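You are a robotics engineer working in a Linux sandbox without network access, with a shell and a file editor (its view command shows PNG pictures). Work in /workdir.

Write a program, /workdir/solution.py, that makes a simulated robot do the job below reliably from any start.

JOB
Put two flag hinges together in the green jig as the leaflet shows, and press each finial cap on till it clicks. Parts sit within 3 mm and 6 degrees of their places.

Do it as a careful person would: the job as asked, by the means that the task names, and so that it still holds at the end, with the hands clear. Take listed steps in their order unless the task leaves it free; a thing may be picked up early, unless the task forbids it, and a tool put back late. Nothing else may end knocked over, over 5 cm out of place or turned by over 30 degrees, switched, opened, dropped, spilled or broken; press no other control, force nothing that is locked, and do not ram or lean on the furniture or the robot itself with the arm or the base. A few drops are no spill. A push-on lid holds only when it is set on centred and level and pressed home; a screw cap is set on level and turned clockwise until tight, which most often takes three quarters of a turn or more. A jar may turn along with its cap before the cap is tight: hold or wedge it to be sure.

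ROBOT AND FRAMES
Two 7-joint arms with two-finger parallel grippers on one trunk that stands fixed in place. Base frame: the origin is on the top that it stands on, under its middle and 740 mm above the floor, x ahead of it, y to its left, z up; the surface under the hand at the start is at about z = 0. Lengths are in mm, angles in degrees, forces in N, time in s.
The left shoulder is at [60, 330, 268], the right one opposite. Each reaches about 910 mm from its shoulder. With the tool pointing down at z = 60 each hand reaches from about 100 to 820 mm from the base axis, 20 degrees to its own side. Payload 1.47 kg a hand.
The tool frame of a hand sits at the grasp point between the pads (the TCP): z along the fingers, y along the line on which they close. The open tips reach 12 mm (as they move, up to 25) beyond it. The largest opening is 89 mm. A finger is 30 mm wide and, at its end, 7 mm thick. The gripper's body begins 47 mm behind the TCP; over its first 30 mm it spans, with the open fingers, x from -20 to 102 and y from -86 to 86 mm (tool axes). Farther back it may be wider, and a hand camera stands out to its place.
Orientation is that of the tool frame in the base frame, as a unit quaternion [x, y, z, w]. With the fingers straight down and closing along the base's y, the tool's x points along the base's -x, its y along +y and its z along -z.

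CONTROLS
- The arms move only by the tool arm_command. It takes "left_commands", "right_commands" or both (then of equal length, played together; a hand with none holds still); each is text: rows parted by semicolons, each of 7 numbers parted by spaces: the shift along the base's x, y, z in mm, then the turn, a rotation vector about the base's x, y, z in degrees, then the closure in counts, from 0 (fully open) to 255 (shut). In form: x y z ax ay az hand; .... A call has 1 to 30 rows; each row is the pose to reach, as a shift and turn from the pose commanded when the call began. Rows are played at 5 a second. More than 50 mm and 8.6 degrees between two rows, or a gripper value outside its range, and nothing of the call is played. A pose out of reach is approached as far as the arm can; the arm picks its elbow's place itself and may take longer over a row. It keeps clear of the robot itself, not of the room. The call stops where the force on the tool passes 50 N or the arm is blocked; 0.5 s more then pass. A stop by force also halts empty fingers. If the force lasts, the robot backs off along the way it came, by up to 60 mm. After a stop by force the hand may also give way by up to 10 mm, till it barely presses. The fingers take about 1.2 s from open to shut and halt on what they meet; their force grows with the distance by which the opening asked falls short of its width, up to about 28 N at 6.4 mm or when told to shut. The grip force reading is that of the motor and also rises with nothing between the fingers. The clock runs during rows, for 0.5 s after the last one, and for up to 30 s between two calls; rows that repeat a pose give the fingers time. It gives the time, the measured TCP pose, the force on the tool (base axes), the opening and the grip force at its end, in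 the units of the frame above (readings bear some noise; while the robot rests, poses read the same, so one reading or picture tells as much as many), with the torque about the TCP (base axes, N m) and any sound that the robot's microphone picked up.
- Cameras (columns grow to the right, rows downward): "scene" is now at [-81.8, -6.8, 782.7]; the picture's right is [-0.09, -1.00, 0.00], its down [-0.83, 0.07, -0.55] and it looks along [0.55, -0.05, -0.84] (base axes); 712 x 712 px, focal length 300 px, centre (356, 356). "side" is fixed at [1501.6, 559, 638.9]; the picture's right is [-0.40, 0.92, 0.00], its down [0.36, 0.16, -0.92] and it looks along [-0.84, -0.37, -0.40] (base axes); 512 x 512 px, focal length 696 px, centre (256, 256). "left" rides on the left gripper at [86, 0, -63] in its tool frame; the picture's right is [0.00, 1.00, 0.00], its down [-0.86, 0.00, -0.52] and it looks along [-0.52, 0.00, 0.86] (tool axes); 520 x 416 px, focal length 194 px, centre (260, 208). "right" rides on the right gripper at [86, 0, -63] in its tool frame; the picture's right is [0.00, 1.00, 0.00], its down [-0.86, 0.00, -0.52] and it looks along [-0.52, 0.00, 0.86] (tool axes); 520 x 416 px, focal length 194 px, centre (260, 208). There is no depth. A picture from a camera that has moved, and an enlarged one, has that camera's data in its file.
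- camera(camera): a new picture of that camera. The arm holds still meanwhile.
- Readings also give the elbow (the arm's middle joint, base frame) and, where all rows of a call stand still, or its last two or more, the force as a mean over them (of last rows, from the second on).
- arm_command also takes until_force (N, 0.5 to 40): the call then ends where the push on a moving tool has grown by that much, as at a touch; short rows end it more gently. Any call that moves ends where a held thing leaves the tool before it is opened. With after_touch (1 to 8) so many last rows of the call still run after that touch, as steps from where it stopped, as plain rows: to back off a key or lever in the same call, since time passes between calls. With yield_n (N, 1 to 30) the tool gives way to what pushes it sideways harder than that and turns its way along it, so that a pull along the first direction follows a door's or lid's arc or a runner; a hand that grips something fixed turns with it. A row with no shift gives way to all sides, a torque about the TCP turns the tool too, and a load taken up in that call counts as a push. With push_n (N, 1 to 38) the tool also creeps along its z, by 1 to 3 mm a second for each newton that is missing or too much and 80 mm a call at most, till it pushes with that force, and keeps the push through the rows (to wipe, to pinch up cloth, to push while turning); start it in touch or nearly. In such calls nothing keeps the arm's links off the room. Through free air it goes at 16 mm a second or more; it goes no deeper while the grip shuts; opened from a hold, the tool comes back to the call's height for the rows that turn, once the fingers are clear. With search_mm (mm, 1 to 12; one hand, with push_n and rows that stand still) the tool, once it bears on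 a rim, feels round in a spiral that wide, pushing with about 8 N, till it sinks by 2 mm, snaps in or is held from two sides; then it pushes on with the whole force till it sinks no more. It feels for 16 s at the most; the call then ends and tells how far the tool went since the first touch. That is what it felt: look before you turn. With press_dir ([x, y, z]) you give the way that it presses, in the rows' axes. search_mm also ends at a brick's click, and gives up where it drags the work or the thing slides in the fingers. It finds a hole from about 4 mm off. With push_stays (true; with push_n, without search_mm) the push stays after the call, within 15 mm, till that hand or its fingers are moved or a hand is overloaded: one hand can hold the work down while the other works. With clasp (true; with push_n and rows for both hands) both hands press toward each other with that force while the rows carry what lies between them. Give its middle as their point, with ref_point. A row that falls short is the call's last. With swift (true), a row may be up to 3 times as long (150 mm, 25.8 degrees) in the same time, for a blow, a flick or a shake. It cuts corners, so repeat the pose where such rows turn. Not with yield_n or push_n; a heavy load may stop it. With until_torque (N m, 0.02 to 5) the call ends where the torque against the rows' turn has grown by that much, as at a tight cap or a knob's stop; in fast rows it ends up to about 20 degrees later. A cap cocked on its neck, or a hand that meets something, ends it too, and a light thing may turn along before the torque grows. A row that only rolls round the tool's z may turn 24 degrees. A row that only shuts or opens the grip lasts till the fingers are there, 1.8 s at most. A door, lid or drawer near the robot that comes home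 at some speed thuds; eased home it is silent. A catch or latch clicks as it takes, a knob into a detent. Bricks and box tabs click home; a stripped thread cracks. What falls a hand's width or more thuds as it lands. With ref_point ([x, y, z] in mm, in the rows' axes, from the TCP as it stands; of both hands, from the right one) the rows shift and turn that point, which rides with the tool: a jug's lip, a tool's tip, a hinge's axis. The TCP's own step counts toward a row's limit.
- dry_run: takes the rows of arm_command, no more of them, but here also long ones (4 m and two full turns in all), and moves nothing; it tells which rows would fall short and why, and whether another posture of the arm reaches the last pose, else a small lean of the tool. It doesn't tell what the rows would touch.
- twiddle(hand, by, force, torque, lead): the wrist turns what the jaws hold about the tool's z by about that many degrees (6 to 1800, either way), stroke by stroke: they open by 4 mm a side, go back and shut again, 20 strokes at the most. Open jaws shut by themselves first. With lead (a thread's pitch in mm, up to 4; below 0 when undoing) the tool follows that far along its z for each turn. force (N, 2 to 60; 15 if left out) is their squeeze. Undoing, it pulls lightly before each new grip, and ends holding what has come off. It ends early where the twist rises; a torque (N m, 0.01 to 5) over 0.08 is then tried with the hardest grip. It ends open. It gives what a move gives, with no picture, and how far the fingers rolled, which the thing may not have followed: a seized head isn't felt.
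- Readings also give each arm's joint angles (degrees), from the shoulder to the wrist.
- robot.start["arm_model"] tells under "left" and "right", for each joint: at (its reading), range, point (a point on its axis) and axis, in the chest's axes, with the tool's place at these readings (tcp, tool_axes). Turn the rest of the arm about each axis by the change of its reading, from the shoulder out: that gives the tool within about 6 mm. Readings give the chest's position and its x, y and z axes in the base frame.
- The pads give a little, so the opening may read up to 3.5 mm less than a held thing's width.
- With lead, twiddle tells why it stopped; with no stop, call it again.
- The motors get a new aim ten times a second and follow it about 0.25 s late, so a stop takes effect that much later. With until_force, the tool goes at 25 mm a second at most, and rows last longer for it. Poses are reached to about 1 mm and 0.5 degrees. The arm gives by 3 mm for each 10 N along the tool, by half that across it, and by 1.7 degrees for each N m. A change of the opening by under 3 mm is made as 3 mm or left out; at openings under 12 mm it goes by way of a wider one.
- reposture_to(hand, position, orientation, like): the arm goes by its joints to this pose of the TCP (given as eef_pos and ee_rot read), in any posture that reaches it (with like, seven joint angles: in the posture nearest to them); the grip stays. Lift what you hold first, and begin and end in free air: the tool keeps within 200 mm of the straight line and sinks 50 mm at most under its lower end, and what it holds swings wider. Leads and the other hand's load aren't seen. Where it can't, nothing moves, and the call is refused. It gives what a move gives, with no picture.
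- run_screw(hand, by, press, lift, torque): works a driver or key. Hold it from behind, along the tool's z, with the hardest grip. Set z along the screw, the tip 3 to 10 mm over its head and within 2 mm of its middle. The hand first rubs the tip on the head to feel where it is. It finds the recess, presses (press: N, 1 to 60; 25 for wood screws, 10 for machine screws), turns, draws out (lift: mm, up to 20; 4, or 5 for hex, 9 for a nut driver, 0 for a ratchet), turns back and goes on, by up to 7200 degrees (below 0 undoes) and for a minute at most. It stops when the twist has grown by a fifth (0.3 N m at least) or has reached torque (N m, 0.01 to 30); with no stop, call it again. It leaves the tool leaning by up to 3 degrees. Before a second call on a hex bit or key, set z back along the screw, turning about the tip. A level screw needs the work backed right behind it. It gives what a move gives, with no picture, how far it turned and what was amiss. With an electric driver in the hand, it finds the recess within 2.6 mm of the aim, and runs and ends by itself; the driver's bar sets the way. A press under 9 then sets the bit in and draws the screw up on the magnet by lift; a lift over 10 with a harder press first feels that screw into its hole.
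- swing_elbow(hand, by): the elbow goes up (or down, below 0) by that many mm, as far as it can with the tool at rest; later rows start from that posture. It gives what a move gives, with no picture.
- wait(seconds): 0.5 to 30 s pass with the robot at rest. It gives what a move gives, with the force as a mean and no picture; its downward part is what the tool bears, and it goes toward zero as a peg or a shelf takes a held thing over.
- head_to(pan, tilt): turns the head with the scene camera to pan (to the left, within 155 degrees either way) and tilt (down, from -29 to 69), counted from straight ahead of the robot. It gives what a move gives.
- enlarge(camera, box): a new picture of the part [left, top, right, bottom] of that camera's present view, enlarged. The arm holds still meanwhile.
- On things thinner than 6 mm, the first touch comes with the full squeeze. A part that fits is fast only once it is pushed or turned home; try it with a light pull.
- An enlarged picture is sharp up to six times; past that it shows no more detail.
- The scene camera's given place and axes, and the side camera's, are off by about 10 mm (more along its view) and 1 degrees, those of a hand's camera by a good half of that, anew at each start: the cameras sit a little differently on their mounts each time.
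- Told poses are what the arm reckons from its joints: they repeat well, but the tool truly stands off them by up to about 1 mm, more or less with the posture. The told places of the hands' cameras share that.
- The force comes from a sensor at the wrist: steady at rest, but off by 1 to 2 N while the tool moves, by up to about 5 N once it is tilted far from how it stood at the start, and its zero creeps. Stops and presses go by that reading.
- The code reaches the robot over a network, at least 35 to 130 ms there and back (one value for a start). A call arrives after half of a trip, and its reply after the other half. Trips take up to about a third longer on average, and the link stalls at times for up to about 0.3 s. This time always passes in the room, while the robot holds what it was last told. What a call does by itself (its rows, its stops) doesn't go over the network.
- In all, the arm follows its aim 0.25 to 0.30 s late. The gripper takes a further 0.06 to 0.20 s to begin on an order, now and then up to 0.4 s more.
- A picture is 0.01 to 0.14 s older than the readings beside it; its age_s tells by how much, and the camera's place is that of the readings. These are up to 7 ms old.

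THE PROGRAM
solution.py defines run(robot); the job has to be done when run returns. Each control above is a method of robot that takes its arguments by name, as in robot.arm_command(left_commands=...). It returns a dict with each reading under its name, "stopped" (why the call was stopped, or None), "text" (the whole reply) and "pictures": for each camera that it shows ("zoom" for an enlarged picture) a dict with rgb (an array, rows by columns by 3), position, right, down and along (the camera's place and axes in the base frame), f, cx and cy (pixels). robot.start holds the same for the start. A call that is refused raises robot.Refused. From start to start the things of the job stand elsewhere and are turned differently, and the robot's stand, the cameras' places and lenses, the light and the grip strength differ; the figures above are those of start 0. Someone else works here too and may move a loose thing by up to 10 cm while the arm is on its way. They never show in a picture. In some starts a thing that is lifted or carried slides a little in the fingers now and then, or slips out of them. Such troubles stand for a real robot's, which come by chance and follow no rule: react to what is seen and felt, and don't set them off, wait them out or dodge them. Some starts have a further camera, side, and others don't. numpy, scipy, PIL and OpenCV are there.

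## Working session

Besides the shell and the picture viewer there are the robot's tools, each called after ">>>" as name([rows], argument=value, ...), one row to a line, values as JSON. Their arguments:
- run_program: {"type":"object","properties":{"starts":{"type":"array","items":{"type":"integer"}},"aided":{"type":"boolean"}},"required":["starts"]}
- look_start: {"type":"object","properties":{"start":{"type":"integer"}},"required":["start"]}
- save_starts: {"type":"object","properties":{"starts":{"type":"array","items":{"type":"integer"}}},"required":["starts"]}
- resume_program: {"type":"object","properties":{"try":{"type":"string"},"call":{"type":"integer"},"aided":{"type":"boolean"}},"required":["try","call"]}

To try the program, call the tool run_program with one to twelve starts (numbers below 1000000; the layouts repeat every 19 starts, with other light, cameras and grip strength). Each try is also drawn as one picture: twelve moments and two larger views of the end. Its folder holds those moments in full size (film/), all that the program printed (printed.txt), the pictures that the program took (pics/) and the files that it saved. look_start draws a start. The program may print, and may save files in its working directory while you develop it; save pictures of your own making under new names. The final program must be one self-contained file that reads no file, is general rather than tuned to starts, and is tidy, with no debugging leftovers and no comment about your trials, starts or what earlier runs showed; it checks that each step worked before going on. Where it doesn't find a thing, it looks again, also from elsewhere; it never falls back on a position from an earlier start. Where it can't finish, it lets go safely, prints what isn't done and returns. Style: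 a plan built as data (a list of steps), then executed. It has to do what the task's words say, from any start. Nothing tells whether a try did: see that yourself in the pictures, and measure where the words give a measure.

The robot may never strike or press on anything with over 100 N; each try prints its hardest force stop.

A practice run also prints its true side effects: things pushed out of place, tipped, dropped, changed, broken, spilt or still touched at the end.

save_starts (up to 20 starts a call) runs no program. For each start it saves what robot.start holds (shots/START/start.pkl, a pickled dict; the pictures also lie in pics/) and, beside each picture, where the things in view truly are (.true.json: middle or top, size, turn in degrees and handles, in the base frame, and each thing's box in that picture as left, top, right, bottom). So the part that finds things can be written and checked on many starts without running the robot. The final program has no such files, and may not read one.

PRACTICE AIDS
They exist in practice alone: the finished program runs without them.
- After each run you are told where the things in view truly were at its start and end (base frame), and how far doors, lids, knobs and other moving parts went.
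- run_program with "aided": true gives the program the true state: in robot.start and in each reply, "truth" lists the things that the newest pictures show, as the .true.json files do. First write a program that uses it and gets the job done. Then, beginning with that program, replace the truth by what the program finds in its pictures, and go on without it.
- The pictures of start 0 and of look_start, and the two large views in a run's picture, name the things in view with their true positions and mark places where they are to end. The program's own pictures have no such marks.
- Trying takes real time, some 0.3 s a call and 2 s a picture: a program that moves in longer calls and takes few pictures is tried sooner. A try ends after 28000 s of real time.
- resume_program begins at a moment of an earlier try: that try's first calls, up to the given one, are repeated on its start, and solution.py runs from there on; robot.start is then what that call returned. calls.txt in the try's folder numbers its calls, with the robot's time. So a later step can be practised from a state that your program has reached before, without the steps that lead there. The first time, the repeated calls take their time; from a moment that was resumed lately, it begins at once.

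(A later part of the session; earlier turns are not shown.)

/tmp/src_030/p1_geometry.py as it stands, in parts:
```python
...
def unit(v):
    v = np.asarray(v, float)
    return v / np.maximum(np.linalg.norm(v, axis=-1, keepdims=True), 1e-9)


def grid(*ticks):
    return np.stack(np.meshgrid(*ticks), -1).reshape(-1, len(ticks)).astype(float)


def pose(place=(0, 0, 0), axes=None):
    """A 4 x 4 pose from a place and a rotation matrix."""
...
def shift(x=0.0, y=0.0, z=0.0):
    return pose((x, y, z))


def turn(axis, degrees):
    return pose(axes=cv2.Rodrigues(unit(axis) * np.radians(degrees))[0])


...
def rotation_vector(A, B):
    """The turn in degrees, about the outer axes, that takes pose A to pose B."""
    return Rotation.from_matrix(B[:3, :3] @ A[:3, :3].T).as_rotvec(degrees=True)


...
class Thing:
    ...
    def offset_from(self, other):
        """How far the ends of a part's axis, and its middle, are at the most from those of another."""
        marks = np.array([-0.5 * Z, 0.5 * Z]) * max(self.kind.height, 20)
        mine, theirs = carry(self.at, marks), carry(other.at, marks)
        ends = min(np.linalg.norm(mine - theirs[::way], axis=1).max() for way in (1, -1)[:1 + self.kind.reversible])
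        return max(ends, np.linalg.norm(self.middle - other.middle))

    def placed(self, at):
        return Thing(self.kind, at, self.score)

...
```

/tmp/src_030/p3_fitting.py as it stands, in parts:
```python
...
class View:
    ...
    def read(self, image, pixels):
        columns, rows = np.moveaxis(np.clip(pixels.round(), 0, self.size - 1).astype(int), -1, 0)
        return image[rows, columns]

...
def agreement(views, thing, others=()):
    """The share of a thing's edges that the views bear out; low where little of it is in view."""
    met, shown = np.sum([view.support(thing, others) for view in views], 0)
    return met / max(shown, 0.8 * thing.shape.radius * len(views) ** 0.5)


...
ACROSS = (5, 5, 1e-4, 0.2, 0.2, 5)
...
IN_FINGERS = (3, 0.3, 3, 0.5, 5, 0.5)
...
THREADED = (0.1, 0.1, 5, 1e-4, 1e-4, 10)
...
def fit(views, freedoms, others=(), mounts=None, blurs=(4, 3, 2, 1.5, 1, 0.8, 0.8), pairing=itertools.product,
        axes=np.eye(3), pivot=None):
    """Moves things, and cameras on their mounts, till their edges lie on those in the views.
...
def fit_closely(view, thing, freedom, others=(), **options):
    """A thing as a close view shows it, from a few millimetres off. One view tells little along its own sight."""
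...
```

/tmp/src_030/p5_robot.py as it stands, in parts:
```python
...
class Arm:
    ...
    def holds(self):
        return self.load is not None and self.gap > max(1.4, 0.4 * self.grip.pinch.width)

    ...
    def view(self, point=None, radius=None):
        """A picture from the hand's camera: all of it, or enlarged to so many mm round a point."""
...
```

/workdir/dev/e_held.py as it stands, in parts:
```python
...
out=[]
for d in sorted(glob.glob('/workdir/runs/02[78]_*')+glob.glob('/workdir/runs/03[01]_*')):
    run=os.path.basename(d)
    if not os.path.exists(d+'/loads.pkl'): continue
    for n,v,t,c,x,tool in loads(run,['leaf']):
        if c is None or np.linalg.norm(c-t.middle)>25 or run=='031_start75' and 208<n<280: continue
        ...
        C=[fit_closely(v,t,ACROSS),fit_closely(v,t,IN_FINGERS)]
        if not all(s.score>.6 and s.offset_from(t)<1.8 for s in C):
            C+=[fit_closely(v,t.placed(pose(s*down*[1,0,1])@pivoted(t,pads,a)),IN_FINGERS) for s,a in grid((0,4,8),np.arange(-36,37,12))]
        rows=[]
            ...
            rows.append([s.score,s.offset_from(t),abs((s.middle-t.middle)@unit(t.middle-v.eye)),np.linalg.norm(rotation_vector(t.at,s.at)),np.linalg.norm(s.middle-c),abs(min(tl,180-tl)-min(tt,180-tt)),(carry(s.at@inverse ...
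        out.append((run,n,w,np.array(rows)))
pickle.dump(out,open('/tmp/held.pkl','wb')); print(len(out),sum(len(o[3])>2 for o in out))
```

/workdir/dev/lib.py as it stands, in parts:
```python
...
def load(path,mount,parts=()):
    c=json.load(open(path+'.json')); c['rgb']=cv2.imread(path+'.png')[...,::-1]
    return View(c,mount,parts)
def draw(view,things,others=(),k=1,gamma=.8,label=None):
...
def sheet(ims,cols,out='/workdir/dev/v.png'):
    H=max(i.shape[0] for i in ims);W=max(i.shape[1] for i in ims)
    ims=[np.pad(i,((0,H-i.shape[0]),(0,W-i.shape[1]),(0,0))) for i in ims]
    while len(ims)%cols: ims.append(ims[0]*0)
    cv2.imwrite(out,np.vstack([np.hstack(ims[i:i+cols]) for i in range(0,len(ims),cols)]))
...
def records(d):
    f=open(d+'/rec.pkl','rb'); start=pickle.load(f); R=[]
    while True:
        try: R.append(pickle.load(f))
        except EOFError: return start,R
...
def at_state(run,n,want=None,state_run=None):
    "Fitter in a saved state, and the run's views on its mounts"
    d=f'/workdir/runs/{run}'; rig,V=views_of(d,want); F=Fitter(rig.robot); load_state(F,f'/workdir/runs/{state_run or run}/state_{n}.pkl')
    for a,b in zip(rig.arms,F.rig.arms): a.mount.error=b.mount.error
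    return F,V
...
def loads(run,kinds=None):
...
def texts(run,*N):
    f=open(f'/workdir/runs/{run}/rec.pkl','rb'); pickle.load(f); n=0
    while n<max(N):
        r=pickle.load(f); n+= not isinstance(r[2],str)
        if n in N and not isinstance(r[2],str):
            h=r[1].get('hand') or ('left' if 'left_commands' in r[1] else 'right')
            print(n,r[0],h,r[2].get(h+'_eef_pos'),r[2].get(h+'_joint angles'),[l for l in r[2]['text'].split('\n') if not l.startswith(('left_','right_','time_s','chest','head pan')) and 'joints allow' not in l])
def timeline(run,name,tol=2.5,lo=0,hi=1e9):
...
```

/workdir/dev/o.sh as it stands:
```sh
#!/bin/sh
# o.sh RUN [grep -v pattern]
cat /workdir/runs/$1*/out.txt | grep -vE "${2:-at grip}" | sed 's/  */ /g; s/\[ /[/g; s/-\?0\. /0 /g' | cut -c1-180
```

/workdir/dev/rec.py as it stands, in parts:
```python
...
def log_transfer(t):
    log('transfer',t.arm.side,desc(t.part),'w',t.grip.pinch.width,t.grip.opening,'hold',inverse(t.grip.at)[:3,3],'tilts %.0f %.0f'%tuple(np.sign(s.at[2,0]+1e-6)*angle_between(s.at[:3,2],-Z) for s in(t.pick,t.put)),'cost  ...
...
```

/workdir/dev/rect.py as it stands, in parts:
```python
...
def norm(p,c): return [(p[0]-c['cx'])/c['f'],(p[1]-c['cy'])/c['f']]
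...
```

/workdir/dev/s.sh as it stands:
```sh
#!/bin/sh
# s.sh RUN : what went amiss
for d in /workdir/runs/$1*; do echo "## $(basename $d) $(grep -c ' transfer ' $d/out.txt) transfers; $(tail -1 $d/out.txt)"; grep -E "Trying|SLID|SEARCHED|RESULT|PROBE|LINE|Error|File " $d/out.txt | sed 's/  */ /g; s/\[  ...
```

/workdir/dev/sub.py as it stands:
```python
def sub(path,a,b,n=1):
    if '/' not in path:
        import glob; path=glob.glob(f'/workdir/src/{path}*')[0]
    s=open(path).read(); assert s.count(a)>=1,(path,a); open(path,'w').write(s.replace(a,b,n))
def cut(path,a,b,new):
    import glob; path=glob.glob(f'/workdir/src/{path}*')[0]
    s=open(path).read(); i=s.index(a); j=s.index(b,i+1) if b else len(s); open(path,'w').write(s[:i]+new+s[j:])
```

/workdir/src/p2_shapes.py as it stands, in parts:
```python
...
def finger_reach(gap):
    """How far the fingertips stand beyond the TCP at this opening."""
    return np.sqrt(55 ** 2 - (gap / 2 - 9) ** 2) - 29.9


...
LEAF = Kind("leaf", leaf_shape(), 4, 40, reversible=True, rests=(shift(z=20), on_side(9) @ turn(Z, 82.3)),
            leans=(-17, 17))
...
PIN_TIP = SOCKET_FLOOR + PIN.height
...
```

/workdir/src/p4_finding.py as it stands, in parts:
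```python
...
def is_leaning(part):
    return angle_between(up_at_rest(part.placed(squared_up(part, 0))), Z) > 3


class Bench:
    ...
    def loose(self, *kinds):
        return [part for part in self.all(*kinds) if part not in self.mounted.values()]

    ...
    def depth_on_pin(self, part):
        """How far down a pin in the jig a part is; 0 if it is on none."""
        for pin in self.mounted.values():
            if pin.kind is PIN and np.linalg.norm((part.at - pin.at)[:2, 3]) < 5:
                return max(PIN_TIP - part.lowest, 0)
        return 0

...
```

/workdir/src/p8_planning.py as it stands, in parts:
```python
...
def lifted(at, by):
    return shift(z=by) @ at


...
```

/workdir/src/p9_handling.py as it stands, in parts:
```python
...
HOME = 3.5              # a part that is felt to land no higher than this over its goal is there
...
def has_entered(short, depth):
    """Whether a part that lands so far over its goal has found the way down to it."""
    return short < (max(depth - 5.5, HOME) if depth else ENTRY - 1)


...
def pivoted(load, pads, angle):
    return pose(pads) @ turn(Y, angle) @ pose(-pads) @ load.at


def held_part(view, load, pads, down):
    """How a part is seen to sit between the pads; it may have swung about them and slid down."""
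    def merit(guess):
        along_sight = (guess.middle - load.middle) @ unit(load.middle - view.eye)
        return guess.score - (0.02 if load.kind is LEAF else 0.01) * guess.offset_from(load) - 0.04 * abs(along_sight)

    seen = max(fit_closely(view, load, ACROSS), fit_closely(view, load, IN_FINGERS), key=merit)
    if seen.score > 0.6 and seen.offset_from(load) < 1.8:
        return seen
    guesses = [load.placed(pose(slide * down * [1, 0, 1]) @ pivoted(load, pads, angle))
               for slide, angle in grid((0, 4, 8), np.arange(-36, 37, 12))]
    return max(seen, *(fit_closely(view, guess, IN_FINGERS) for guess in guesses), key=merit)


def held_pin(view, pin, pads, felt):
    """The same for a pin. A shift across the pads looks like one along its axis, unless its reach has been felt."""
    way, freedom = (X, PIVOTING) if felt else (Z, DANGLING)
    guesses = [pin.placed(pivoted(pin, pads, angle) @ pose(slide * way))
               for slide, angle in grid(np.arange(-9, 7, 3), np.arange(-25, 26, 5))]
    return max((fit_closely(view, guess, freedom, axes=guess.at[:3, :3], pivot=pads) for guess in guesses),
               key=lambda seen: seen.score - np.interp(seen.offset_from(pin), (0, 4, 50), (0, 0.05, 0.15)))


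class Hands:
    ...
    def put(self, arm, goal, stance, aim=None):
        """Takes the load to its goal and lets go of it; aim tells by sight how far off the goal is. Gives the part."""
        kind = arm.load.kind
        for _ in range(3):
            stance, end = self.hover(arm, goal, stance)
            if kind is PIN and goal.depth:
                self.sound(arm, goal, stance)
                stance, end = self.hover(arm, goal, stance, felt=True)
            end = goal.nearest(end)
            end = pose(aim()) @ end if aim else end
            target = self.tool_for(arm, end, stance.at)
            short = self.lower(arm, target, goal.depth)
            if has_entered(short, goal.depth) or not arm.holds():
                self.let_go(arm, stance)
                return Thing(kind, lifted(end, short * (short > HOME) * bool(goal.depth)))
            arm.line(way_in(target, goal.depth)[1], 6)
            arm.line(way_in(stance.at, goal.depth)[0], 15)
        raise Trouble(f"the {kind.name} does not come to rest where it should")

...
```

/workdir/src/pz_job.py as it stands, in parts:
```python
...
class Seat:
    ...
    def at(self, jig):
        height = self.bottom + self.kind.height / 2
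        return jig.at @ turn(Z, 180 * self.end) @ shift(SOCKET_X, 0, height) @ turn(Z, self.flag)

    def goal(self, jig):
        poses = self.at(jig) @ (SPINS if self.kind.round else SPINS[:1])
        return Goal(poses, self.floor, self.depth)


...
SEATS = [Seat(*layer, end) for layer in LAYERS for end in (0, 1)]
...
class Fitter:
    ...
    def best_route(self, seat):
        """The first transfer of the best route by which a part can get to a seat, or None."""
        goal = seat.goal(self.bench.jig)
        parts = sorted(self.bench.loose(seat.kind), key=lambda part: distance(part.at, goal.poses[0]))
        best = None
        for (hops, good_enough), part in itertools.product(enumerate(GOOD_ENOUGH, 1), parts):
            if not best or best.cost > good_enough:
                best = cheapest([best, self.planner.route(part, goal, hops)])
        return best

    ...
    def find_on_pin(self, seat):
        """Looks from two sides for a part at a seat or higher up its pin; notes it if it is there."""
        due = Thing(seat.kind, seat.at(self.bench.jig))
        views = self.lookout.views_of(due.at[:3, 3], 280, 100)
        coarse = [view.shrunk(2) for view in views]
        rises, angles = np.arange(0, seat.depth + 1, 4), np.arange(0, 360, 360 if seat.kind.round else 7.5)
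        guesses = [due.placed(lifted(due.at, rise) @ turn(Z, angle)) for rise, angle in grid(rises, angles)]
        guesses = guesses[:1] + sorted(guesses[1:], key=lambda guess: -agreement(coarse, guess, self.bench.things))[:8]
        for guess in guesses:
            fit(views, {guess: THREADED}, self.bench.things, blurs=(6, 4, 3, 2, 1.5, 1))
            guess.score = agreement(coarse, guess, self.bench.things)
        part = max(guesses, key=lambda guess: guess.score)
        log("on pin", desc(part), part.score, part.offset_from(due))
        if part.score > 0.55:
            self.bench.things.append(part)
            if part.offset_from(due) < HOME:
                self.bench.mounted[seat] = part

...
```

>>> run_program(starts=[85,94,80,84,86,87], aided=true)

```text
start 85: the program ran to its end; ended at 1052 s after 438 calls; force stops 0; side effects: none; picture: runs/032_start85/film.png
truly, at the start (base frame, mm): headed hinge pin middle [167.0, 165.0, 60.0], turned -134.0 degrees; flag leaf middle [323.0, 457.0, 20.0], turned 68.0 degrees; flag leaf middle [536.0, 558.0, 32.0], turned -54.0 degrees; red thrust ring middle [114.0, 52.0, 20.0], turned -129.0 degrees; brass washer middle [96.0, 92.0, 28.0], turned -134.0 degrees; headed hinge pin middle [132.0, 129.0, 60.0], turned -134.0 degrees; flag leaf middle [565.0, 620.0, 32.0], turned 66.0 degrees; flag leaf middle [478.0, 700.0, 20.0], turned -22.0 degrees; red thrust ring middle [210.0, -21.0, 4.0], turned -107.0 degrees; brass washer middle [63.0, 57.0, 28.0], turned -134.0 degrees; black finial cap middle [141.0, 235.0, 9.0], turned -133.0 degrees; black finial cap middle [320.0, 206.0, 9.0], turned -100.0 degrees; flag hinge pair leaflet middle [491.0, 79.0, 133.0], turned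 -132.0 degrees; wooden leaf board middle [483.0, 568.0, 13.0], turned -120.0 degrees; wooden pin board middle [142.0, 89.0, 17.0], turned -134.0 degrees
truly, at the end (base frame, mm): headed hinge pin middle [385.0, 349.0, 64.0], turned -149.0 degrees; flag leaf middle [401.0, 365.0, 38.0], turned 45.0 degrees; flag leaf middle [368.0, 332.0, 86.0], turned -135.0 degrees; red thrust ring middle [385.0, 349.0, 62.0], turned 110.0 degrees; brass washer middle [385.0, 348.0, 108.0], turned -14.0 degrees; headed hinge pin middle [288.0, 252.0, 64.0], turned -158.0 degrees; flag leaf middle [305.0, 268.0, 86.0], turned 45.0 degrees; flag leaf middle [271.0, 235.0, 38.0], turned -135.0 degrees; red thrust ring middle [288.0, 252.0, 62.0], turned 73.0 degrees; brass washer middle [288.0, 252.0, 108.0], turned -165.0 degrees; black finial cap middle [288.0, 252.0, 125.0], turned -24.0 degrees; black finial cap middle [385.0, 349.0, 125.0], turned 39.0 degrees

start 94: the program ran to its end; ended at 5483 s after 1196 calls; force stops 0; side effects: none; picture: runs/032_start94/film.png
truly, at the start (base frame, mm): headed hinge pin middle [239.0, 43.0, 60.0], turned -91.0 degrees; flag leaf middle [183.0, 325.0, 20.0], turned 87.0 degrees; flag leaf middle [128.0, 588.0, 20.0], turned 99.0 degrees; red thrust ring middle [323.0, 293.0, 4.0], turned 119.0 degrees; brass washer middle [238.0, -59.0, 28.0], turned -91.0 degrees; headed hinge pin middle [239.0, -7.0, 60.0], turned -91.0 degrees; flag leaf middle [277.0, 662.0, 20.0], turned -19.0 degrees; flag leaf middle [306.0, 421.0, 32.0], turned 92.0 degrees; red thrust ring middle [268.0, -70.0, 20.0], turned 42.0 degrees; brass washer middle [237.0, -107.0, 28.0], turned -91.0 degrees; black finial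 cap middle [323.0, 214.0, 9.0], turned 162.0 degrees; black finial cap middle [103.0, 93.0, 9.0], turned 90.0 degrees; flag hinge pair leaflet middle [507.0, 201.0, 133.0], turned -96.0 degrees; wooden leaf board middle [271.0, 515.0, 13.0], turned -103.0 degrees; wooden pin board middle [273.0, -30.0, 17.0], turned -91.0 degrees
truly, at the end (base frame, mm): headed hinge pin middle [224.0, 318.0, 64.0], turned -114.0 degrees; flag leaf middle [225.0, 159.0, 38.0], turned -90.0 degrees; flag leaf middle [225.0, 295.0, 126.0], turned -89.0 degrees; red thrust ring middle [225.0, 183.0, 62.0], turned 110.0 degrees; brass washer middle [238.0, -59.0, 28.0], turned -91.0 degrees; headed hinge pin middle [225.0, 182.0, 64.0], turned -91.0 degrees; flag leaf middle [225.0, 295.0, 86.0], turned -89.0 degrees; flag leaf middle [224.0, 342.0, 38.0], turned 89.0 degrees; brass washer middle [237.0, -107.0, 28.0], turned -91.0 degrees; black finial cap middle [323.0, 214.0, 9.0], turned 162.0 degrees; black finial cap middle [103.0, 93.0, 9.0], turned 90.0 degrees

start 80: the program ran to its end; ended at 1095 s after 472 calls; force stops 0; side effects: none; picture: runs/032_start80/film.png
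truly, at the start (base frame, mm): headed hinge pin middle [258.0, -505.0, 60.0], turned -87.0 degrees; flag leaf middle [97.0, -10.0, 32.0], turned 36.0 degrees; flag leaf middle [227.0, 31.0, 20.0], turned -89.0 degrees; red thrust ring middle [374.0, -207.0, 4.0], turned 171.0 degrees; brass washer middle [264.0, -607.0, 28.0], turned -87.0 degrees; headed hinge pin middle [261.0, -555.0, 60.0], turned -87.0 degrees; flag leaf middle [342.0, -155.0, 20.0], turned -167.0 degrees; flag leaf middle [255.0, -78.0, 12.0], turned 180.0 degrees; red thrust ring middle [339.0, -353.0, 4.0], turned -154.0 degrees; brass washer middle [267.0, -655.0, 28.0], turned -87.0 degrees; black finial cap middle [168.0, -664.0, 9.0], turned -12.0 degrees; black finial cap middle [265.0, -353.0, 26.0], turned 78.0 degrees; wooden pin board middle [297.0, -575.0, 17.0], turned -87.0 degrees
truly, at the end (base frame, mm): headed hinge pin middle [275.0, -231.0, 64.0], turned -25.0 degrees; flag leaf middle [275.0, -392.0, 38.0], turned -90.0 degrees; flag leaf middle [275.0, -255.0, 86.0], turned -90.0 degrees; red thrust ring middle [275.0, -231.0, 62.0], turned 44.0 degrees; brass washer middle [274.0, -231.0, 108.0], turned 63.0 degrees; headed hinge pin middle [275.0, -368.0, 64.0], turned -86.0 degrees; flag leaf middle [275.0, -208.0, 38.0], turned 90.0 degrees; flag leaf middle [275.0, -345.0, 86.0], turned 89.0 degrees; red thrust ring middle [275.0, -368.0, 62.0], turned -152.0 degrees; brass washer middle [275.0, -369.0, 108.0], turned 32.0 degrees; black finial cap middle [275.0, -368.0, 125.0], turned 2.0 degrees; black finial cap middle [275.0, -231.0, 125.0], turned -29.0 degrees

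start 84: the program ran to its end; ended at 827 s after 437 calls; force stops 0; side effects: none; picture: runs/032_start84/film.png
truly, at the start (base frame, mm): headed hinge pin middle [269.0, 48.0, 60.0], turned 179.0 degrees; flag leaf middle [565.0, 102.0, 20.0], turned 73.0 degrees; flag leaf middle [658.0, 135.0, 6.0], turned -133.0 degrees; red thrust ring middle [549.0, -101.0, 4.0], turned -173.0 degrees; brass washer middle [167.0, 50.0, 28.0], turned 179.0 degrees; headed hinge pin middle [219.0, 49.0, 60.0], turned 179.0 degrees; flag leaf middle [828.0, -90.0, 20.0], turned -52.0 degrees; flag leaf middle [616.0, -62.0, 20.0], turned 173.0 degrees; red thrust ring middle [183.0, 138.0, 4.0], turned -2.0 degrees; brass washer middle [119.0, 51.0, 28.0], turned 179.0 degrees; black finial cap middle [335.0, -89.0, 9.0], turned -2.0 degrees; black finial cap middle [171.0, -28.0, 25.0], turned -158.0 degrees; flag hinge pair leaflet middle [623.0, -249.0, 133.0], turned -178.0 degrees; wooden pin board middle [196.0, 14.0, 17.0], turned 179.0 degrees
truly, at the end (base frame, mm): headed hinge pin middle [432.0, 24.0, 64.0], turned -154.0 degrees; flag leaf middle [408.0, 24.0, 38.0], turned 180.0 degrees; flag leaf middle [544.0, 25.0, 86.0], turned 180.0 degrees; red thrust ring middle [432.0, 24.0, 62.0], turned 151.0 degrees; brass washer middle [431.0, 24.0, 108.0], turned 150.0 degrees; headed hinge pin middle [568.0, 25.0, 64.0], turned -140.0 degrees; flag leaf middle [455.0, 25.0, 86.0], turned 0.0 degrees; flag leaf middle [592.0, 25.0, 38.0], turned 0.0 degrees; red thrust ring middle [568.0, 25.0, 62.0], turned 7.0 degrees; brass washer middle [568.0, 25.0, 108.0], turned 150.0 degrees; black finial cap middle [432.0, 24.0, 125.0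], turned 76.0 degrees; black finial cap middle [568.0, 25.0, 125.0], turned 79.0 degrees

start 86: the program ran to its end; ended at 1176 s after 524 calls; force stops 0; side effects: none; picture: runs/032_start86/film.png
truly, at the start (base frame, mm): headed hinge pin middle [115.0, 89.0, 60.0], turned -69.0 degrees; flag leaf middle [370.0, 557.0, 20.0], turned 94.0 degrees; flag leaf middle [280.0, 731.0, 20.0], turned 109.0 degrees; red thrust ring middle [363.0, 201.0, 4.0], turned -30.0 degrees; brass washer middle [151.0, -7.0, 28.0], turned -69.0 degrees; headed hinge pin middle [133.0, 42.0, 60.0], turned -69.0 degrees; flag leaf middle [37.0, 516.0, 20.0], turned -45.0 degrees; flag leaf middle [381.0, 316.0, 20.0], turned -145.0 degrees; red thrust ring middle [230.0, 260.0, 4.0], turned -30.0 degrees; brass washer middle [168.0, -51.0, 28.0], turned -69.0 degrees; black finial cap middle [393.0, -48.0, 9.0], turned -100.0 degrees; black finial cap middle [69.0, 68.0, 9.0], turned -77.0 degrees; flag hinge pair leaflet middle [554.0, 298.0, 133.0], turned -96.0 degrees; wooden pin board middle [173.0, 34.0, 17.0], turned -69.0 degrees; wooden leaf board middle [148.0, 531.0, 13.0], turned -108.0 degrees
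truly, at the end (base frame, mm): headed hinge pin middle [275.0, 369.0, 64.0], turned -128.0 degrees; flag leaf middle [275.0, 392.0, 38.0], turned 90.0 degrees; flag leaf middle [275.0, 345.0, 86.0], turned -90.0 degrees; headed hinge pin middle [275.0, 232.0, 64.0], turned -25.0 degrees; flag leaf middle [275.0, 255.0, 86.0], turned 91.0 degrees; flag leaf middle [275.0, 208.0, 38.0], turned -90.0 degrees; red thrust ring middle [275.0, 231.0, 62.0], turned -29.0 degrees; brass washer middle [275.0, 231.0, 108.0], turned -166.0 degrees; black finial cap middle [275.0, 369.0, 125.0], turned -13.0 degrees; black finial cap middle [275.0, 232.0, 125.0], turned 119.0 degrees

start 87: the program ran to its end; ended at 1415 s after 607 calls; force stops 0; side effects: none; picture: runs/032_start87/film.png
truly, at the start (base frame, mm): headed hinge pin middle [458.0, -472.0, 60.0], turned -45.0 degrees; flag leaf middle [166.0, -197.0, 31.0], turned 35.0 degrees; flag leaf middle [61.0, -168.0, 20.0], turned -42.0 degrees; red thrust ring middle [276.0, -373.0, 4.0], turned 107.0 degrees; brass washer middle [530.0, -544.0, 28.0], turned -45.0 degrees; headed hinge pin middle [494.0, -508.0, 60.0], turned -45.0 degrees; flag leaf middle [301.0, -167.0, 6.0], turned -139.0 degrees; flag leaf middle [140.0, 37.0, 20.0], turned -13.0 degrees; red thrust ring middle [584.0, -385.0, 4.0], turned -154.0 degrees; brass washer middle [564.0, -578.0, 28.0], turned -45.0 degrees; black finial cap middle [479.0, -590.0, 9.0], turned -72.0 degrees; black finial cap middle [467.0, -558.0, 9.0], turned -132.0 degrees; wooden leaf board middle [184.0, -84.0, 13.0], turned -57.0 degrees; wooden pin board middle [534.0, -499.0, 17.0], turned -45.0 degrees; flag hinge pair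 leaflet middle [566.0, -170.0, 133.0], turned -46.0 degrees
truly, at the end (base frame, mm): headed hinge pin middle [287.0, -253.0, 64.0], turned -44.0 degrees; flag leaf middle [270.0, -236.0, 38.0], turned 135.0 degrees; flag leaf middle [401.0, -365.0, 38.0], turned -45.0 degrees; red thrust ring middle [287.0, -252.0, 62.0], turned 143.0 degrees; brass washer middle [287.0, -253.0, 108.0], turned -1.0 degrees; headed hinge pin middle [384.0, -348.0, 64.0], turned -19.0 degrees; flag leaf middle [367.0, -332.0, 86.0], turned 135.0 degrees; flag leaf middle [304.0, -269.0, 86.0], turned -45.0 degrees; red thrust ring middle [384.0, -349.0, 62.0], turned -137.0 degrees; brass washer middle [384.0, -348.0, 108.0], turned -45.0 degrees; black finial cap middle [287.0, -253.0, 125.0], turned 54.0 degrees; black finial cap middle [384.0, -348.0, 125.0], turned -76.0 degrees
```

```bash
cd /workdir; sh dev/s.sh 032 9 | cut -c1-150 | grep -v PROBE; sh dev/o.sh 032_start94 "at grip|\| off|^jig|PROBE|sight" | sed -n '/upper leaf of hinge 1/,$p' | head -32 | cut -c1-150; python3 - <<'E'
exec(open('/workdir/dev/lib.py').read())
for run in ('032_start86','031_start79','030_start69'):
    st,R=records('runs/'+run); S={}
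    for r in R[-40:]:
        if not isinstance(r[2],str):
            for t in r[2].get('truth') or ():
                if 'ring' in t['name'] or 'washer' in t['name']: S[(t['name'][-6:],round(t['centre'][1]/40))]=t['centre']
    print(run,S)
E
```

```text
## 032_start80 14 transfers; wall 1554 cpu 408
RESULT ok 1094.8 clicks 2
443 heard: snap;459 heard: snap;
## 032_start84 14 transfers; wall 1138 cpu 168
 146 SEARCHED [-5.6 -7.3 8.7]
 150 SLID [-3.9 0.1 -0.5] [-0.2 -9.9 -0. ] 0.75 gap 10.0
409 heard: snap;423 heard: snap;
## 032_start85 17 transfers; wall 1567 cpu 409
 81 SLID [-2. 0. 0.6] [-0.3 1. 0.1] 0.84 gap 9.6
      2 put the cap of hinge 1: the cap has slipped out of the fingers.
put the cap of hinge 2: the cap is not seen where it was.
RESULT ok 1051.8 clicks 2
283 left the tool;302 left the tool;412 heard: snap;425 heard: snap;
## 032_start86 19 transfers; wall 1638 cpu 350
 127 SLID [-2.4 -0.1 9.9] [-0.1 -0.1 -0. ] 0.70 gap 10.1
 152 SEARCHED [-0.1 -0.6 -0.1]
166 left the tool;232 left the tool;247 left the tool;436 left the tool;491 heard: snap;511 heard: snap;
## 032_start87 20 transfers; wall 2017 cpu 582
put the lower leaf of hinge 2: the leaf has slipped out of the fingers.
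 309 LINE instead False
put the upper leaf of hinge 1: the leaf has slipped out of the fingers.
 346 SLID [-1.3 0.1 1.4] [0.6 1.7 0.2] 0.79 gap 64.8
put the upper leaf of hinge 1: the leaf has slid too far in the fingers.
 405 SLID [-0.6 -0.3 2.5] [-0.2 0.4 -0.6] 0.85 gap 64.8
RESULT ok 1414.8 clicks 2
207 left the tool;319 left the tool;573 heard: snap;592 heard: snap;
## 032_start94 16 transfers; wall 7717 cpu 4077
 30 LINE instead False
 93 SLID [2.3 0.5 1.4] [-1. 1.3 -1.8] 0.64 gap 64.9
830 left the tool;
== 271 put the upper leaf of hinge 1 in its place 689.1
 271 transfer left leaf [276.5 663.4 20 ] tilt 0 s10.1 w 3 14 hold [40.3 0 52.9] tilts 30 30 cost 17.2 to [225. 319. 86.] cpu 365
 287 load [0.4 0.4 0.2] [0.3 0.1 -0.5] 0.29 gap 2.7
 288 aim [-1. -0.1 0 ] 0.00
 290 lowered 45.5 of 53
 291 SEARCHED [1.6 -4.8 42.1]
 294 check [-1.4 0.3 0.1] [0.4 -0.1 -0.5] 0.33
 298 on pin leaf [221.6 295.4 94.2] tilt 0 s0.3 0.28738081239510843 8.752863446642312
 298 TROUBLE the upper leaf is not seen in its place
 372 examined leaf [241.8 91.6 14.1] tilt 85 s1.9 False
 492 examined leaf [531.9 -478. 5.8] tilt 90 s4.2 False
 496 examined leaf [497.4 -521.4 8.4] tilt 85 s4.2 False
 500 examined leaf [602.4 -478.1 5.8] tilt 90 s6.4 False
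 504 examined leaf [426.4 -469.4 5.8] tilt 90 s3.4 False
 508 examined leaf [550.4 -523. 5.8] tilt 90 s6.0 False
 512 examined leaf [555.9 -470.9 5.8] tilt 90 s5.1 False
 516 examined leaf [532.8 -519.6 5.8] tilt 90 s4.9 False
 520 examined leaf [542.7 -469.4 5.8] tilt 90 s5.6 False
 524 examined leaf [610.3 -466.8 5.8] tilt 90 s5.6 False
 528 examined leaf [529. -526.2 3.1] tilt 84 s3.4 False
 532 examined leaf [576.3 -580 5.8] tilt 90 s7.0 False
 536 examined leaf [449.8 -472.9 5.8] tilt 90 s3.3 False
 540 examined leaf [442.6 -519.2 11. ] tilt 87 s4.6 False
 544 examined leaf [490.4 -468.6 5.8] tilt 90 s8.1 False
 548 examined leaf [286.3 -450.1 28. ] tilt 30 s3.3 False
 552 examined leaf [344. -519.6 5.8] tilt 90 s4.6 False
 556 examined leaf [452.6 -467.8 5.8] tilt 90 s7.1 False
 560 examined leaf [199.8 -550.4 5.8] tilt 90 s4.2 False
 564 examined leaf [344.2 -552. 5.8] tilt 90 s3.4 False
 568 examined leaf [465.3 -518.2 9. ] tilt 85 s3.5 False
 572 examined leaf [98.5 -458.1 20 ] tilt 0 s3.7 True
 576 examined leaf [494.3 -467.8 5.8] tilt 90 s4.8 False
032_start86 {('t ring', 9): [275.0, 369.0, 62.0], ('washer', 9): [275.0, 369.0, 108.0], ('t ring', 6): [275.0, 231.0, 62.0], ('washer', 6): [275.0, 231.0, 108.0]}
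031_start79 {('t ring', 9): [385.0, 349.0, 62.0], ('washer', 9): [384.0, 349.0, 108.0], ('t ring', 6): [288.0, 252.0, 62.0], ('washer', 6): [288.0, 252.0, 108.0]}
030_start69 {('t ring', 9): [384.0, 348.0, 62.0], ('washer', 9): [384.0, 348.0, 108.0], ('t ring', 6): [288.0, 252.0, 62.0], ('washer', 6): [288.0, 252.0, 108.0]}
```

```bash
cd /workdir && cat > /tmp/a.py <<'E'
exec(open('/workdir/dev/lib.py').read())
run='032_start94'
F,V=at_state(run,271,{287,288,294,296,298,542})
T=F.bench.things; leaf=Thing(LEAF,SEATS[6].at(F.bench.jig)); pin=F.bench.mounted[SEATS[0]]
ims=[draw(V[n],[pin] if n<290 else [leaf] if n<300 else [],T,label=str(n)) for n in sorted(V)]
sheet([cv2.resize(i,None,fx=.8,fy=.8) for i in ims],3)
timeline(run,'flag leaf',2,284,300); texts(run,290,291)
E
python3 /tmp/a.py; sed -n '285,286p;289,293p' runs/032_start94/cmds.txt | cut -c1-170
```

```text
284 arm_ [321.0, 648.0, 95.0] -19.0 1; 285 repo [349.0, 391.0, 161.0] -54.0 1; 286 repo [225.0, 267.0, 176.0] -90.0 1; 289 arm_ [226.0, 289.0, 139.0] -90.0 0; 290 arm_ [226.0, 292.0, 127.0] -90.0 17; 291 arm_ [227.0, 288.0, 125.0] -90.0 20; 292 arm_ [225.0, 290.0, 126.0] -90.0 19; 
290 arm_command left [226.2, 257.8, 157.1] [45.8, -37.8, 2.8, 162.3, -18.4, 79.3, 145.0] ["stopped in row 12 (left hand): the force on the tool changed by as much as was asked; the commanded pose now lies on the row's line, as far along as the tool got"]
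291 arm_command left [227.3, 253.0, 153.7] [44.2, -35.9, 5.2, 161.8, -17.5, 78.1, 145.3] ['the left tool went since the first touch: [0.7, -4.1, -2.7]']
285 726.1 repo l 1   -> [366.0, 366.1, 200.7] F [0.4, -0.7, -0.7] gap 2.7 24.8 dq 1  
286 727.7 repo l 1   -> [225.0, 235.9, 215.7] F [0.7, -1.0, -0.5] gap 2.7 24.8 dq 4  
289 731.4 arm_ l 10  0.98 22.65 -38.97 0.00 0.00 0.00 255 {'until_force': 5.0} -> [226.6, 258.1, 178.0] F [0.3, -1.6, 3.4] gap 2.7 25.7   
290 734.4 arm_ l 30  0.00 0.00 -73.00 0.00 0.00 0.00 255 {'until_force': 5.0} -> [226.2, 257.8, 157.1] F [0.3, -1.1, -0.8] gap 2.7 25.3  STOP stopped in row 12 (left hand
291 751.6 arm_ l 1 0.00 0.00 0.00 0.00 0.00 0.00 255 {'push_n': 10, 'search_mm': 4} -> [227.3, 253.0, 153.7] F [0.1, -1.0, 7.7] gap 2.7 25.6   the left tool went since th
292 754.1 arm_ l 1 0.00 0.00 0.00 0.00 0.00 0.00 215  -> [226.7, 251.7, 153.7] F [0.4, -0.9, 0.2] gap 14.1 0.1   
293 756.1 arm_ l 7  -2.53 -45.38 44.55 -0.82 0.20 -0.08 215  -> [223.8, 206.9, 195.6] F [0.3, -1.0, 0.2] gap 14.1 0.1   
```

View /workdir/dev/v.png

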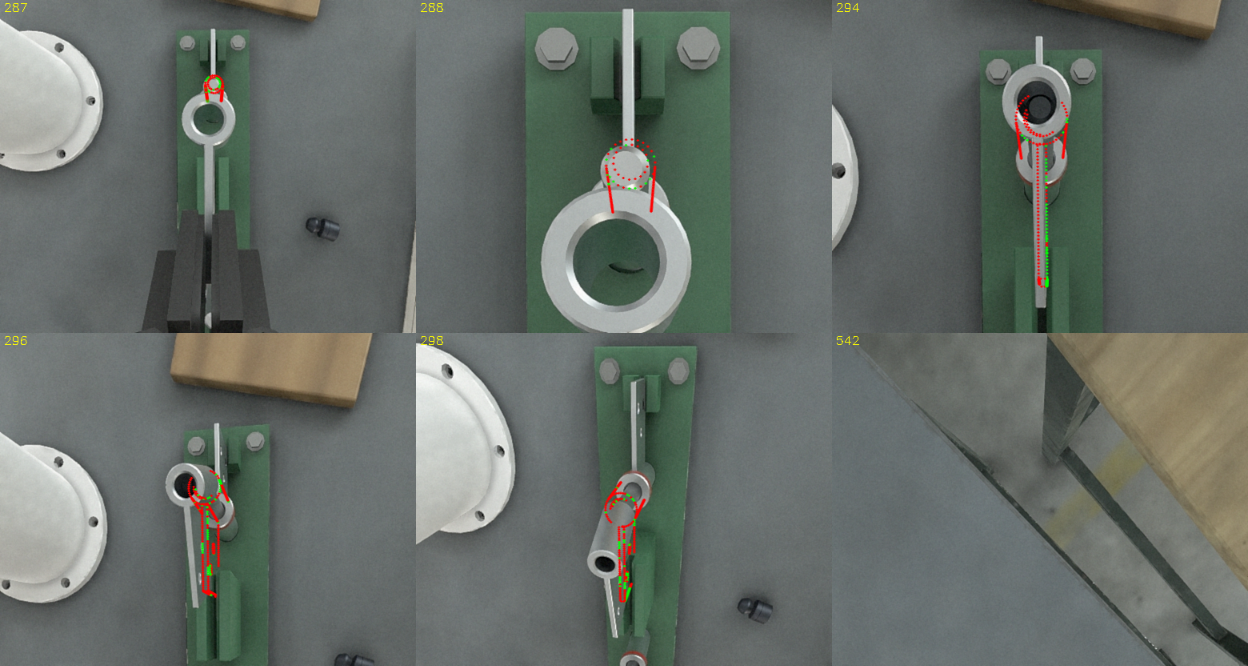

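```bash
cd /workdir && for f in runs/02[6-9]*/out.txt runs/03*/out.txt; do awk -v f=$(dirname $f | cut -c6-) '/ transfer /{k=$4} / (load|SLID) /{s=$(NF-2); if(s<0.5){p=f" "$1" "k" "s; w=1}} /lowered|TROUBLE/{if(w){print p,"->",$2,$3,$4,$5; w=0}}' $f; done; sed -i "s/glob.glob('\/workdir\/runs\/03\[01\]_\*'))/glob.glob('\/workdir\/runs\/03[012]_*'))[int(sys.argv[1])::2]/; s/grid((0,4,8)/grid((0,4,8,12)/; s/loads(run,\['leaf'\])/loads(run,['leaf','cap','washer','thrust ring'])/; s/out.append((run,n,w,/out.append((run,n,t.kind.name,/; s/'\/tmp\/held.pkl'/f'\/tmp\/held{sys.argv[1]}.pkl'/; s/if not all(s.score>.6/if not any(s.score>.6/" dev/e_held.py; (OMP_NUM_THREADS=1 timeout 570 python3 dev/e_held.py 0 & OMP_NUM_THREADS=1 timeout 570 python3 dev/e_held.py 1; wait); grep -A7 "^def agreement" src/p3*; grep -h "^THREADED" src/p*
```

```text
031_start81 638 cap 0.35 -> lowered 7.0 of 7
032_start94 287 leaf 0.29 -> lowered 45.5 of 53
191 11
160 25
def agreement(views, thing, others=()):
    """The share of a thing's edges that the views bear out; low where little of it is in view."""
    met, shown = np.sum([view.support(thing, others) for view in views], 0)
    return met / max(shown, 0.8 * thing.shape.radius * len(views) ** 0.5)


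FREE = (20, 20, 20, 20, 20, 20)
ACROSS = (5, 5, 1e-4, 0.2, 0.2, 5)
THREADED = (0.1, 0.1, 5, 1e-4, 1e-4, 10)
```

```bash
cd /workdir && python3 - <<'E'
import pickle,numpy as np
np.set_printoptions(precision=2,suppress=True,linewidth=170)
O=pickle.load(open('/tmp/held0.pkl','rb'))+pickle.load(open('/tmp/held1.pkl','rb'))
def choose(R,a,b,c):
    m=R[:,0]-c*np.tanh((a*R[:,1]+b*R[:,2])/c); i=m[:2].argmax()
    return i if R[i,0]>.6 and R[i,1]<1.8 else m.argmax()
for a,b,c in [(.01,.04,9),(.02,.04,9),(.02,.04,.5),(.02,.04,.4),(.02,.04,.3),(.03,.04,.4),(.03,.05,.35),(.04,.05,.4),(.02,.02,.4)]:
    print(a,b,c,end=' | ')
    for k in('leaf','cap','washer','thrust ring'):
        E=np.array([R[choose(R,a,b,c),4:6] for _,_,kk,R in O if kk==k]); print(k[:4],E.mean(0),(E[:,0]>3).sum(),(E[:,1]>5).sum(),end=' ')
    print()
for run,n,w,R in O:
    i=choose(R,.03,.04,.4); j=(R[:,4]+R[:,5]/3).argmin()
    if R[i,4]>3 or R[i,5]>6: print(run,n,w,R[i,:6],'best',R[j,:6])
E
```

```text
0.01 0.04 9 | leaf [1.22 0.62] 8 2 cap [1.11 0.94] 1 0 wash [0.88 0.81] 0 0 thru [0.81 0.37] 0 0 
0.02 0.04 9 | leaf [1.14 0.63] 7 2 cap [1.1  0.96] 1 0 wash [0.84 0.77] 0 0 thru [0.81 0.37] 0 0 
0.02 0.04 0.5 | leaf [1.16 0.63] 7 2 cap [1.1  0.96] 1 0 wash [0.84 0.77] 0 0 thru [0.81 0.37] 0 0 
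0.02 0.04 0.4 | leaf [1.19 0.63] 8 2 cap [1.1  0.96] 1 0 wash [0.84 0.77] 0 0 thru [0.81 0.37] 0 0 
0.02 0.04 0.3 | leaf [1.2  0.63] 8 2 cap [1.1  0.96] 1 0 wash [0.84 0.77] 0 0 thru [0.81 0.37] 0 0 
0.03 0.04 0.4 | leaf [1.13 0.65] 7 2 cap [1.1  0.96] 1 0 wash [0.84 0.77] 0 0 thru [0.81 0.37] 0 0 
0.03 0.05 0.35 | leaf [1.14 0.64] 7 2 cap [1.1  0.96] 1 0 wash [0.84 0.77] 0 0 thru [0.81 0.37] 0 0 
0.04 0.05 0.4 | leaf [1.12 0.64] 7 2 cap [1.1  0.96] 1 0 wash [0.84 0.77] 0 0 thru [0.81 0.35] 0 0 
0.02 0.02 0.4 | leaf [1.37 0.67] 11 3 cap [1.11 0.92] 1 0 wash [0.97 0.82] 1 0 thru [0.81 0.37] 0 0 
027_start12 288 leaf [0.81 4.78 3.6  2.22 3.04 0.82] best [0.47 1.37 0.   0.8  1.45 2.23]
027_start12 310 leaf [0.69 0.02 0.   0.08 2.11 8.73] best [0.69 0.02 0.   0.08 2.11 8.73]
028_start14 206 leaf [0.73 0.07 0.   0.15 3.26 0.2 ] best [0.72 0.15 0.12 0.09 3.14 0.22]
028_start14 230 leaf [0.78 0.04 0.   0.06 3.2  0.28] best [0.78 0.34 0.34 0.06 2.88 0.27]
031_start81 241 leaf [0.86 0.13 0.   0.22 3.45 0.74] best [0.86 0.13 0.   0.22 3.45 0.74]
031_start81 638 cap [0.35 2.09 0.01 1.18 3.44 0.24] best [0.35 2.09 0.01 1.18 3.44 0.24]
032_start94 287 leaf [ 0.29  0.62  0.    0.58 16.36  0.73] best [ 0.3  15.96 13.03  4.43  3.39  3.2 ]
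031_start75 205 leaf [0.81 5.9  4.51 2.71 3.56 0.31] best [0.42 1.57 0.   0.8  1.73 2.3 ]
031_start75 207 leaf [ 0.69  0.09  0.    0.12  5.96 14.82] best [ 0.69  0.45  0.41  0.12  5.81 14.79]
```

```bash
cd /workdir && cat > /tmp/a.py <<'E'
exec(open('/workdir/dev/lib.py').read())
n,v,t,c,x,tool=[l for l in loads('032_start94',['leaf']) if l[0]==287][0]
down=-tool[2,:3]; print(t.middle,c,c-t.middle,down); ims=[draw(v,[t])]
for s in (8,12,14,16,18,20):
    g=fit_closely(v,t.placed(pose(s*down)@t.at),IN_FINGERS); print(s,g.middle-c,'%.2f'%g.score,rotation_vector(t.at,g.at))
    if s in(12,16): ims.append(draw(v,[g]))
sheet([i[60:330,160:360] for i in ims],3)
timeline('032_start94','flag leaf',1.5,277,286)
E
python3 /tmp/a.py; sed -n '281,284p' runs/032_start94/cmds.txt | cut -c1-170
```

```text
[19.91  0.   41.11] [ 6.08  0.   49.45] [-13.83   0.     8.34] [-0.5  -0.    0.86]
8 [ 9.86  0.22 -2.75] 0.31 [ 0.56 -0.2  -0.52]
12 [ 8.61  0.21 -1.17] 0.33 [ 0.41  0.8  -0.31]
14 [ 8.63  0.37 -5.24] 0.35 [ 0.15  2.96 -0.08]
16 [5.43 0.26 1.61] 0.36 [-0.11  3.27  0.29]
18 [5.12 0.25 2.05] 0.36 [-0.12  3.26  0.14]
20 [4.1  0.21 4.54] 0.34 [-0.15  3.53  0.07]
284 arm_ [321.0, 648.0, 95.0] -19.0 1; 285 repo [349.0, 391.0, 161.0] -54.0 1; 286 repo [225.0, 267.0, 176.0] -90.0 1; 
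281 718.8 arm_ l 8  -16.72 5.45 -30.31 0.00 0.00 0.06 215 {'until_force': 5.0} -> [315.8, 648.5, 50.0] F [0.2, -0.4, 0.4] gap 14.1 0.1   
282 720.2 arm_ l 4  -2.36 0.82 -4.33 0.00 0.00 0.00 215 {'until_force': 5.0} -> [313.5, 649.8, 45.4] F [0.2, -0.3, 0.5] gap 14.1 0.1   
283 721.4 arm_ l 1 0.00 0.00 0.00 0.00 0.00 0.00 255  -> [313.7, 649.8, 45.4] F [0.3, -0.3, 0.4] gap 2.7 25.2   
284 723.6 arm_ l 8  36.43 -11.34 89.28 0.00 -0.00 0.12 255  -> [349.6, 637.5, 134.6] F [0.2, -0.2, -0.7] gap 2.7 25.2   
```

```bash
cd /workdir && cat > /tmp/a.py <<'E'
exec(open('/workdir/dev/lib.py').read())
for d in sorted(glob.glob('/workdir/runs/02[2-8]_*')+glob.glob('/workdir/runs/03[012]_*'))[int(sys.argv[1])::2]:
    run=os.path.basename(d); prev=-99
    if not os.path.exists(d+'/loads.pkl'): continue
    try: L=loads(run)
    except Exception as e: continue
    for n,v,t,c,x,tool in L:
        if c is None or not 4<np.linalg.norm(c-t.middle)<40: continue
        down=unit(-tool[2,:3]*[1,0,1]); e=c-t.middle
        if n-prev>12: print(run,n,t.kind.name,'down %.1f side %.1f tilt %s'%(e@down,e@np.cross(Y,down),x.get('tilt')))
        prev=n
E
OMP_NUM_THREADS=1 python3 /tmp/a.py 0 & OMP_NUM_THREADS=1 python3 /tmp/a.py 1; wait
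```

```text
027_start12 194 pin down 0.5 side 5.3 tilt 2
028_start16 112 pin down 0.9 side 3.9 tilt 0
030_start69 202 leaf down -4.6 side 0.9 tilt 0
031_start85 163 pin down -8.5 side 5.2 tilt 102
032_start86 127 pin down 11.2 side -0.4 tilt 0
032_start94 287 leaf down 14.2 side -7.8 tilt 1
026_start8 261 leaf down -6.9 side 2.2 tilt 90
027_start11 165 pin down -0.9 side 4.6 tilt 3
028_start17 166 pin down -0.8 side -4.0 tilt 6
030_start74 151 pin down 20.4 side 0.8 tilt 0
031_start75 207 leaf down 1.8 side 5.7 tilt 15
```

```bash
cd /workdir && cat > /tmp/e.py <<'E'
exec(open('/workdir/dev/sub.py').read())
cut('p9','def held_part(','def held_pin','''def held_part(view, load, pads, down):
    """How a part is seen to sit between the pads; it may have swung about them and slid down."""
    def merit(guess):
        along_sight = (guess.middle - load.middle) @ unit(load.middle - view.eye)
        return guess.score - 0.35 * np.tanh(guess.offset_from(load) / 12 + abs(along_sight) / 7)

    seen = max(fit_closely(view, load, ACROSS), fit_closely(view, load, IN_FINGERS), key=merit)
    if seen.score > 0.6 and seen.offset_from(load) < 1.8:
        return seen
    slips = [*grid((0, 4, 8), (0,), np.arange(-36, 37, 12)), *grid((4, 10, 15, 20), np.arange(-8, 9, 4), (0,))]
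    guesses = [load.placed(pose(slide * down * [1, 0, 1] + aside * np.cross(Y, down)) @ pivoted(load, pads, angle))
               for slide, aside, angle in slips if slide < 8 + load.kind.height / 3]
    return max(seen, *(fit_closely(view, guess, IN_FINGERS) for guess in guesses), key=merit)


''')
sub('p9','''        for _ in range(3):
            stance, end''','''        for last in (False, False, True):
            stance, end''')
sub('p9','''            if has_entered(short, goal.depth) or not arm.holds():
''','''            wedged = kind is LEAF and goal.depth and short > HOME and not last
            if has_entered(short, goal.depth) and not wedged or not arm.holds():
''')
sub('p4','np.linalg.norm((part.at - pin.at)[:2, 3]) < 5:','np.linalg.norm((part.at - pin.at)[:2, 3]) < 9:')
sub('pz','''        best = None
        for (hops''','''        parts = [part for part in parts if np.linalg.norm((part.at - goal.poses[0])[:2, 3]) < 9] or parts
        best = None
        for (hops''')
sub('pz','''        guesses = guesses[:1] + sorted(guesses[1:], key=lambda guess: -agreement(coarse, guess, self.bench.things))[:8]
        for guess in guesses:
            fit(views, {guess: THREADED}, self.bench.things, blurs=(6, 4, 3, 2, 1.5, 1))
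''','''        tip, half = lifted(due.at, PIN_TIP - due.at[2, 3]), seat.kind.height / 2
        guesses += [due.placed(tip @ turn(Z, angle) @ turn(Y, cocked) @ shift(z=half - sunk))
                    for angle, cocked, sunk in grid(np.arange(0, 360, 30), (10, 20), (2, 6))]
        guesses = guesses[:1] + sorted(guesses[1:], key=lambda guess: -agreement(coarse, guess, self.bench.things))[:8]
        for guess in guesses:
            fit(views, {guess: COCKED if is_leaning(guess) else THREADED}, self.bench.things, blurs=(6, 4, 3, 2, 1.5, 1))
''')
sub('p3','THREADED = (0.1, 0.1, 5, 1e-4, 1e-4, 10)\n','THREADED = (0.1, 0.1, 5, 1e-4, 1e-4, 10)\nCOCKED = (1, 1, 3, 4, 4, 10)\n')
E
python3 /tmp/e.py; cat > /tmp/a.py <<'E'
exec(open('/workdir/dev/lib.py').read())
run='032_start94'
n,v,t,c,x,tool=[l for l in loads(run,['leaf']) if l[0]==287][0]
g=held_part(v,t,(finger_reach(3)-7)*Z,-tool[2,:3]); print(g.middle-c,g.score,rotation_vector(t.at,g.at))
F,V=at_state(run,271,{296,298}); F.bench.things.remove(min(F.bench.loose(LEAF),key=lambda p:np.linalg.norm(p.middle-[276,663,20])))
F.lookout.views_of=lambda *a:[V[296],V[298]]; F.find_on_pin(SEATS[6])
t=F.best_route(SEATS[6]); t and log_transfer(t)
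E
python3 /tmp/a.py
```

```text
[-0.15  0.24  0.83] 0.719818439571991 [-0.07 -1.04 -0.15]
    on pin leaf [224.6 289.3 125. ] tilt 18 s0.7 0.730431569527047 47.44447345249883
    transfer right leaf [224.6 289.3 125. ] tilt 18 s0.7 w 3 14 hold [21.21  0.   41.86] tilts 48 30 cost 12.4 to [225. 319.  86.] cpu 22
```

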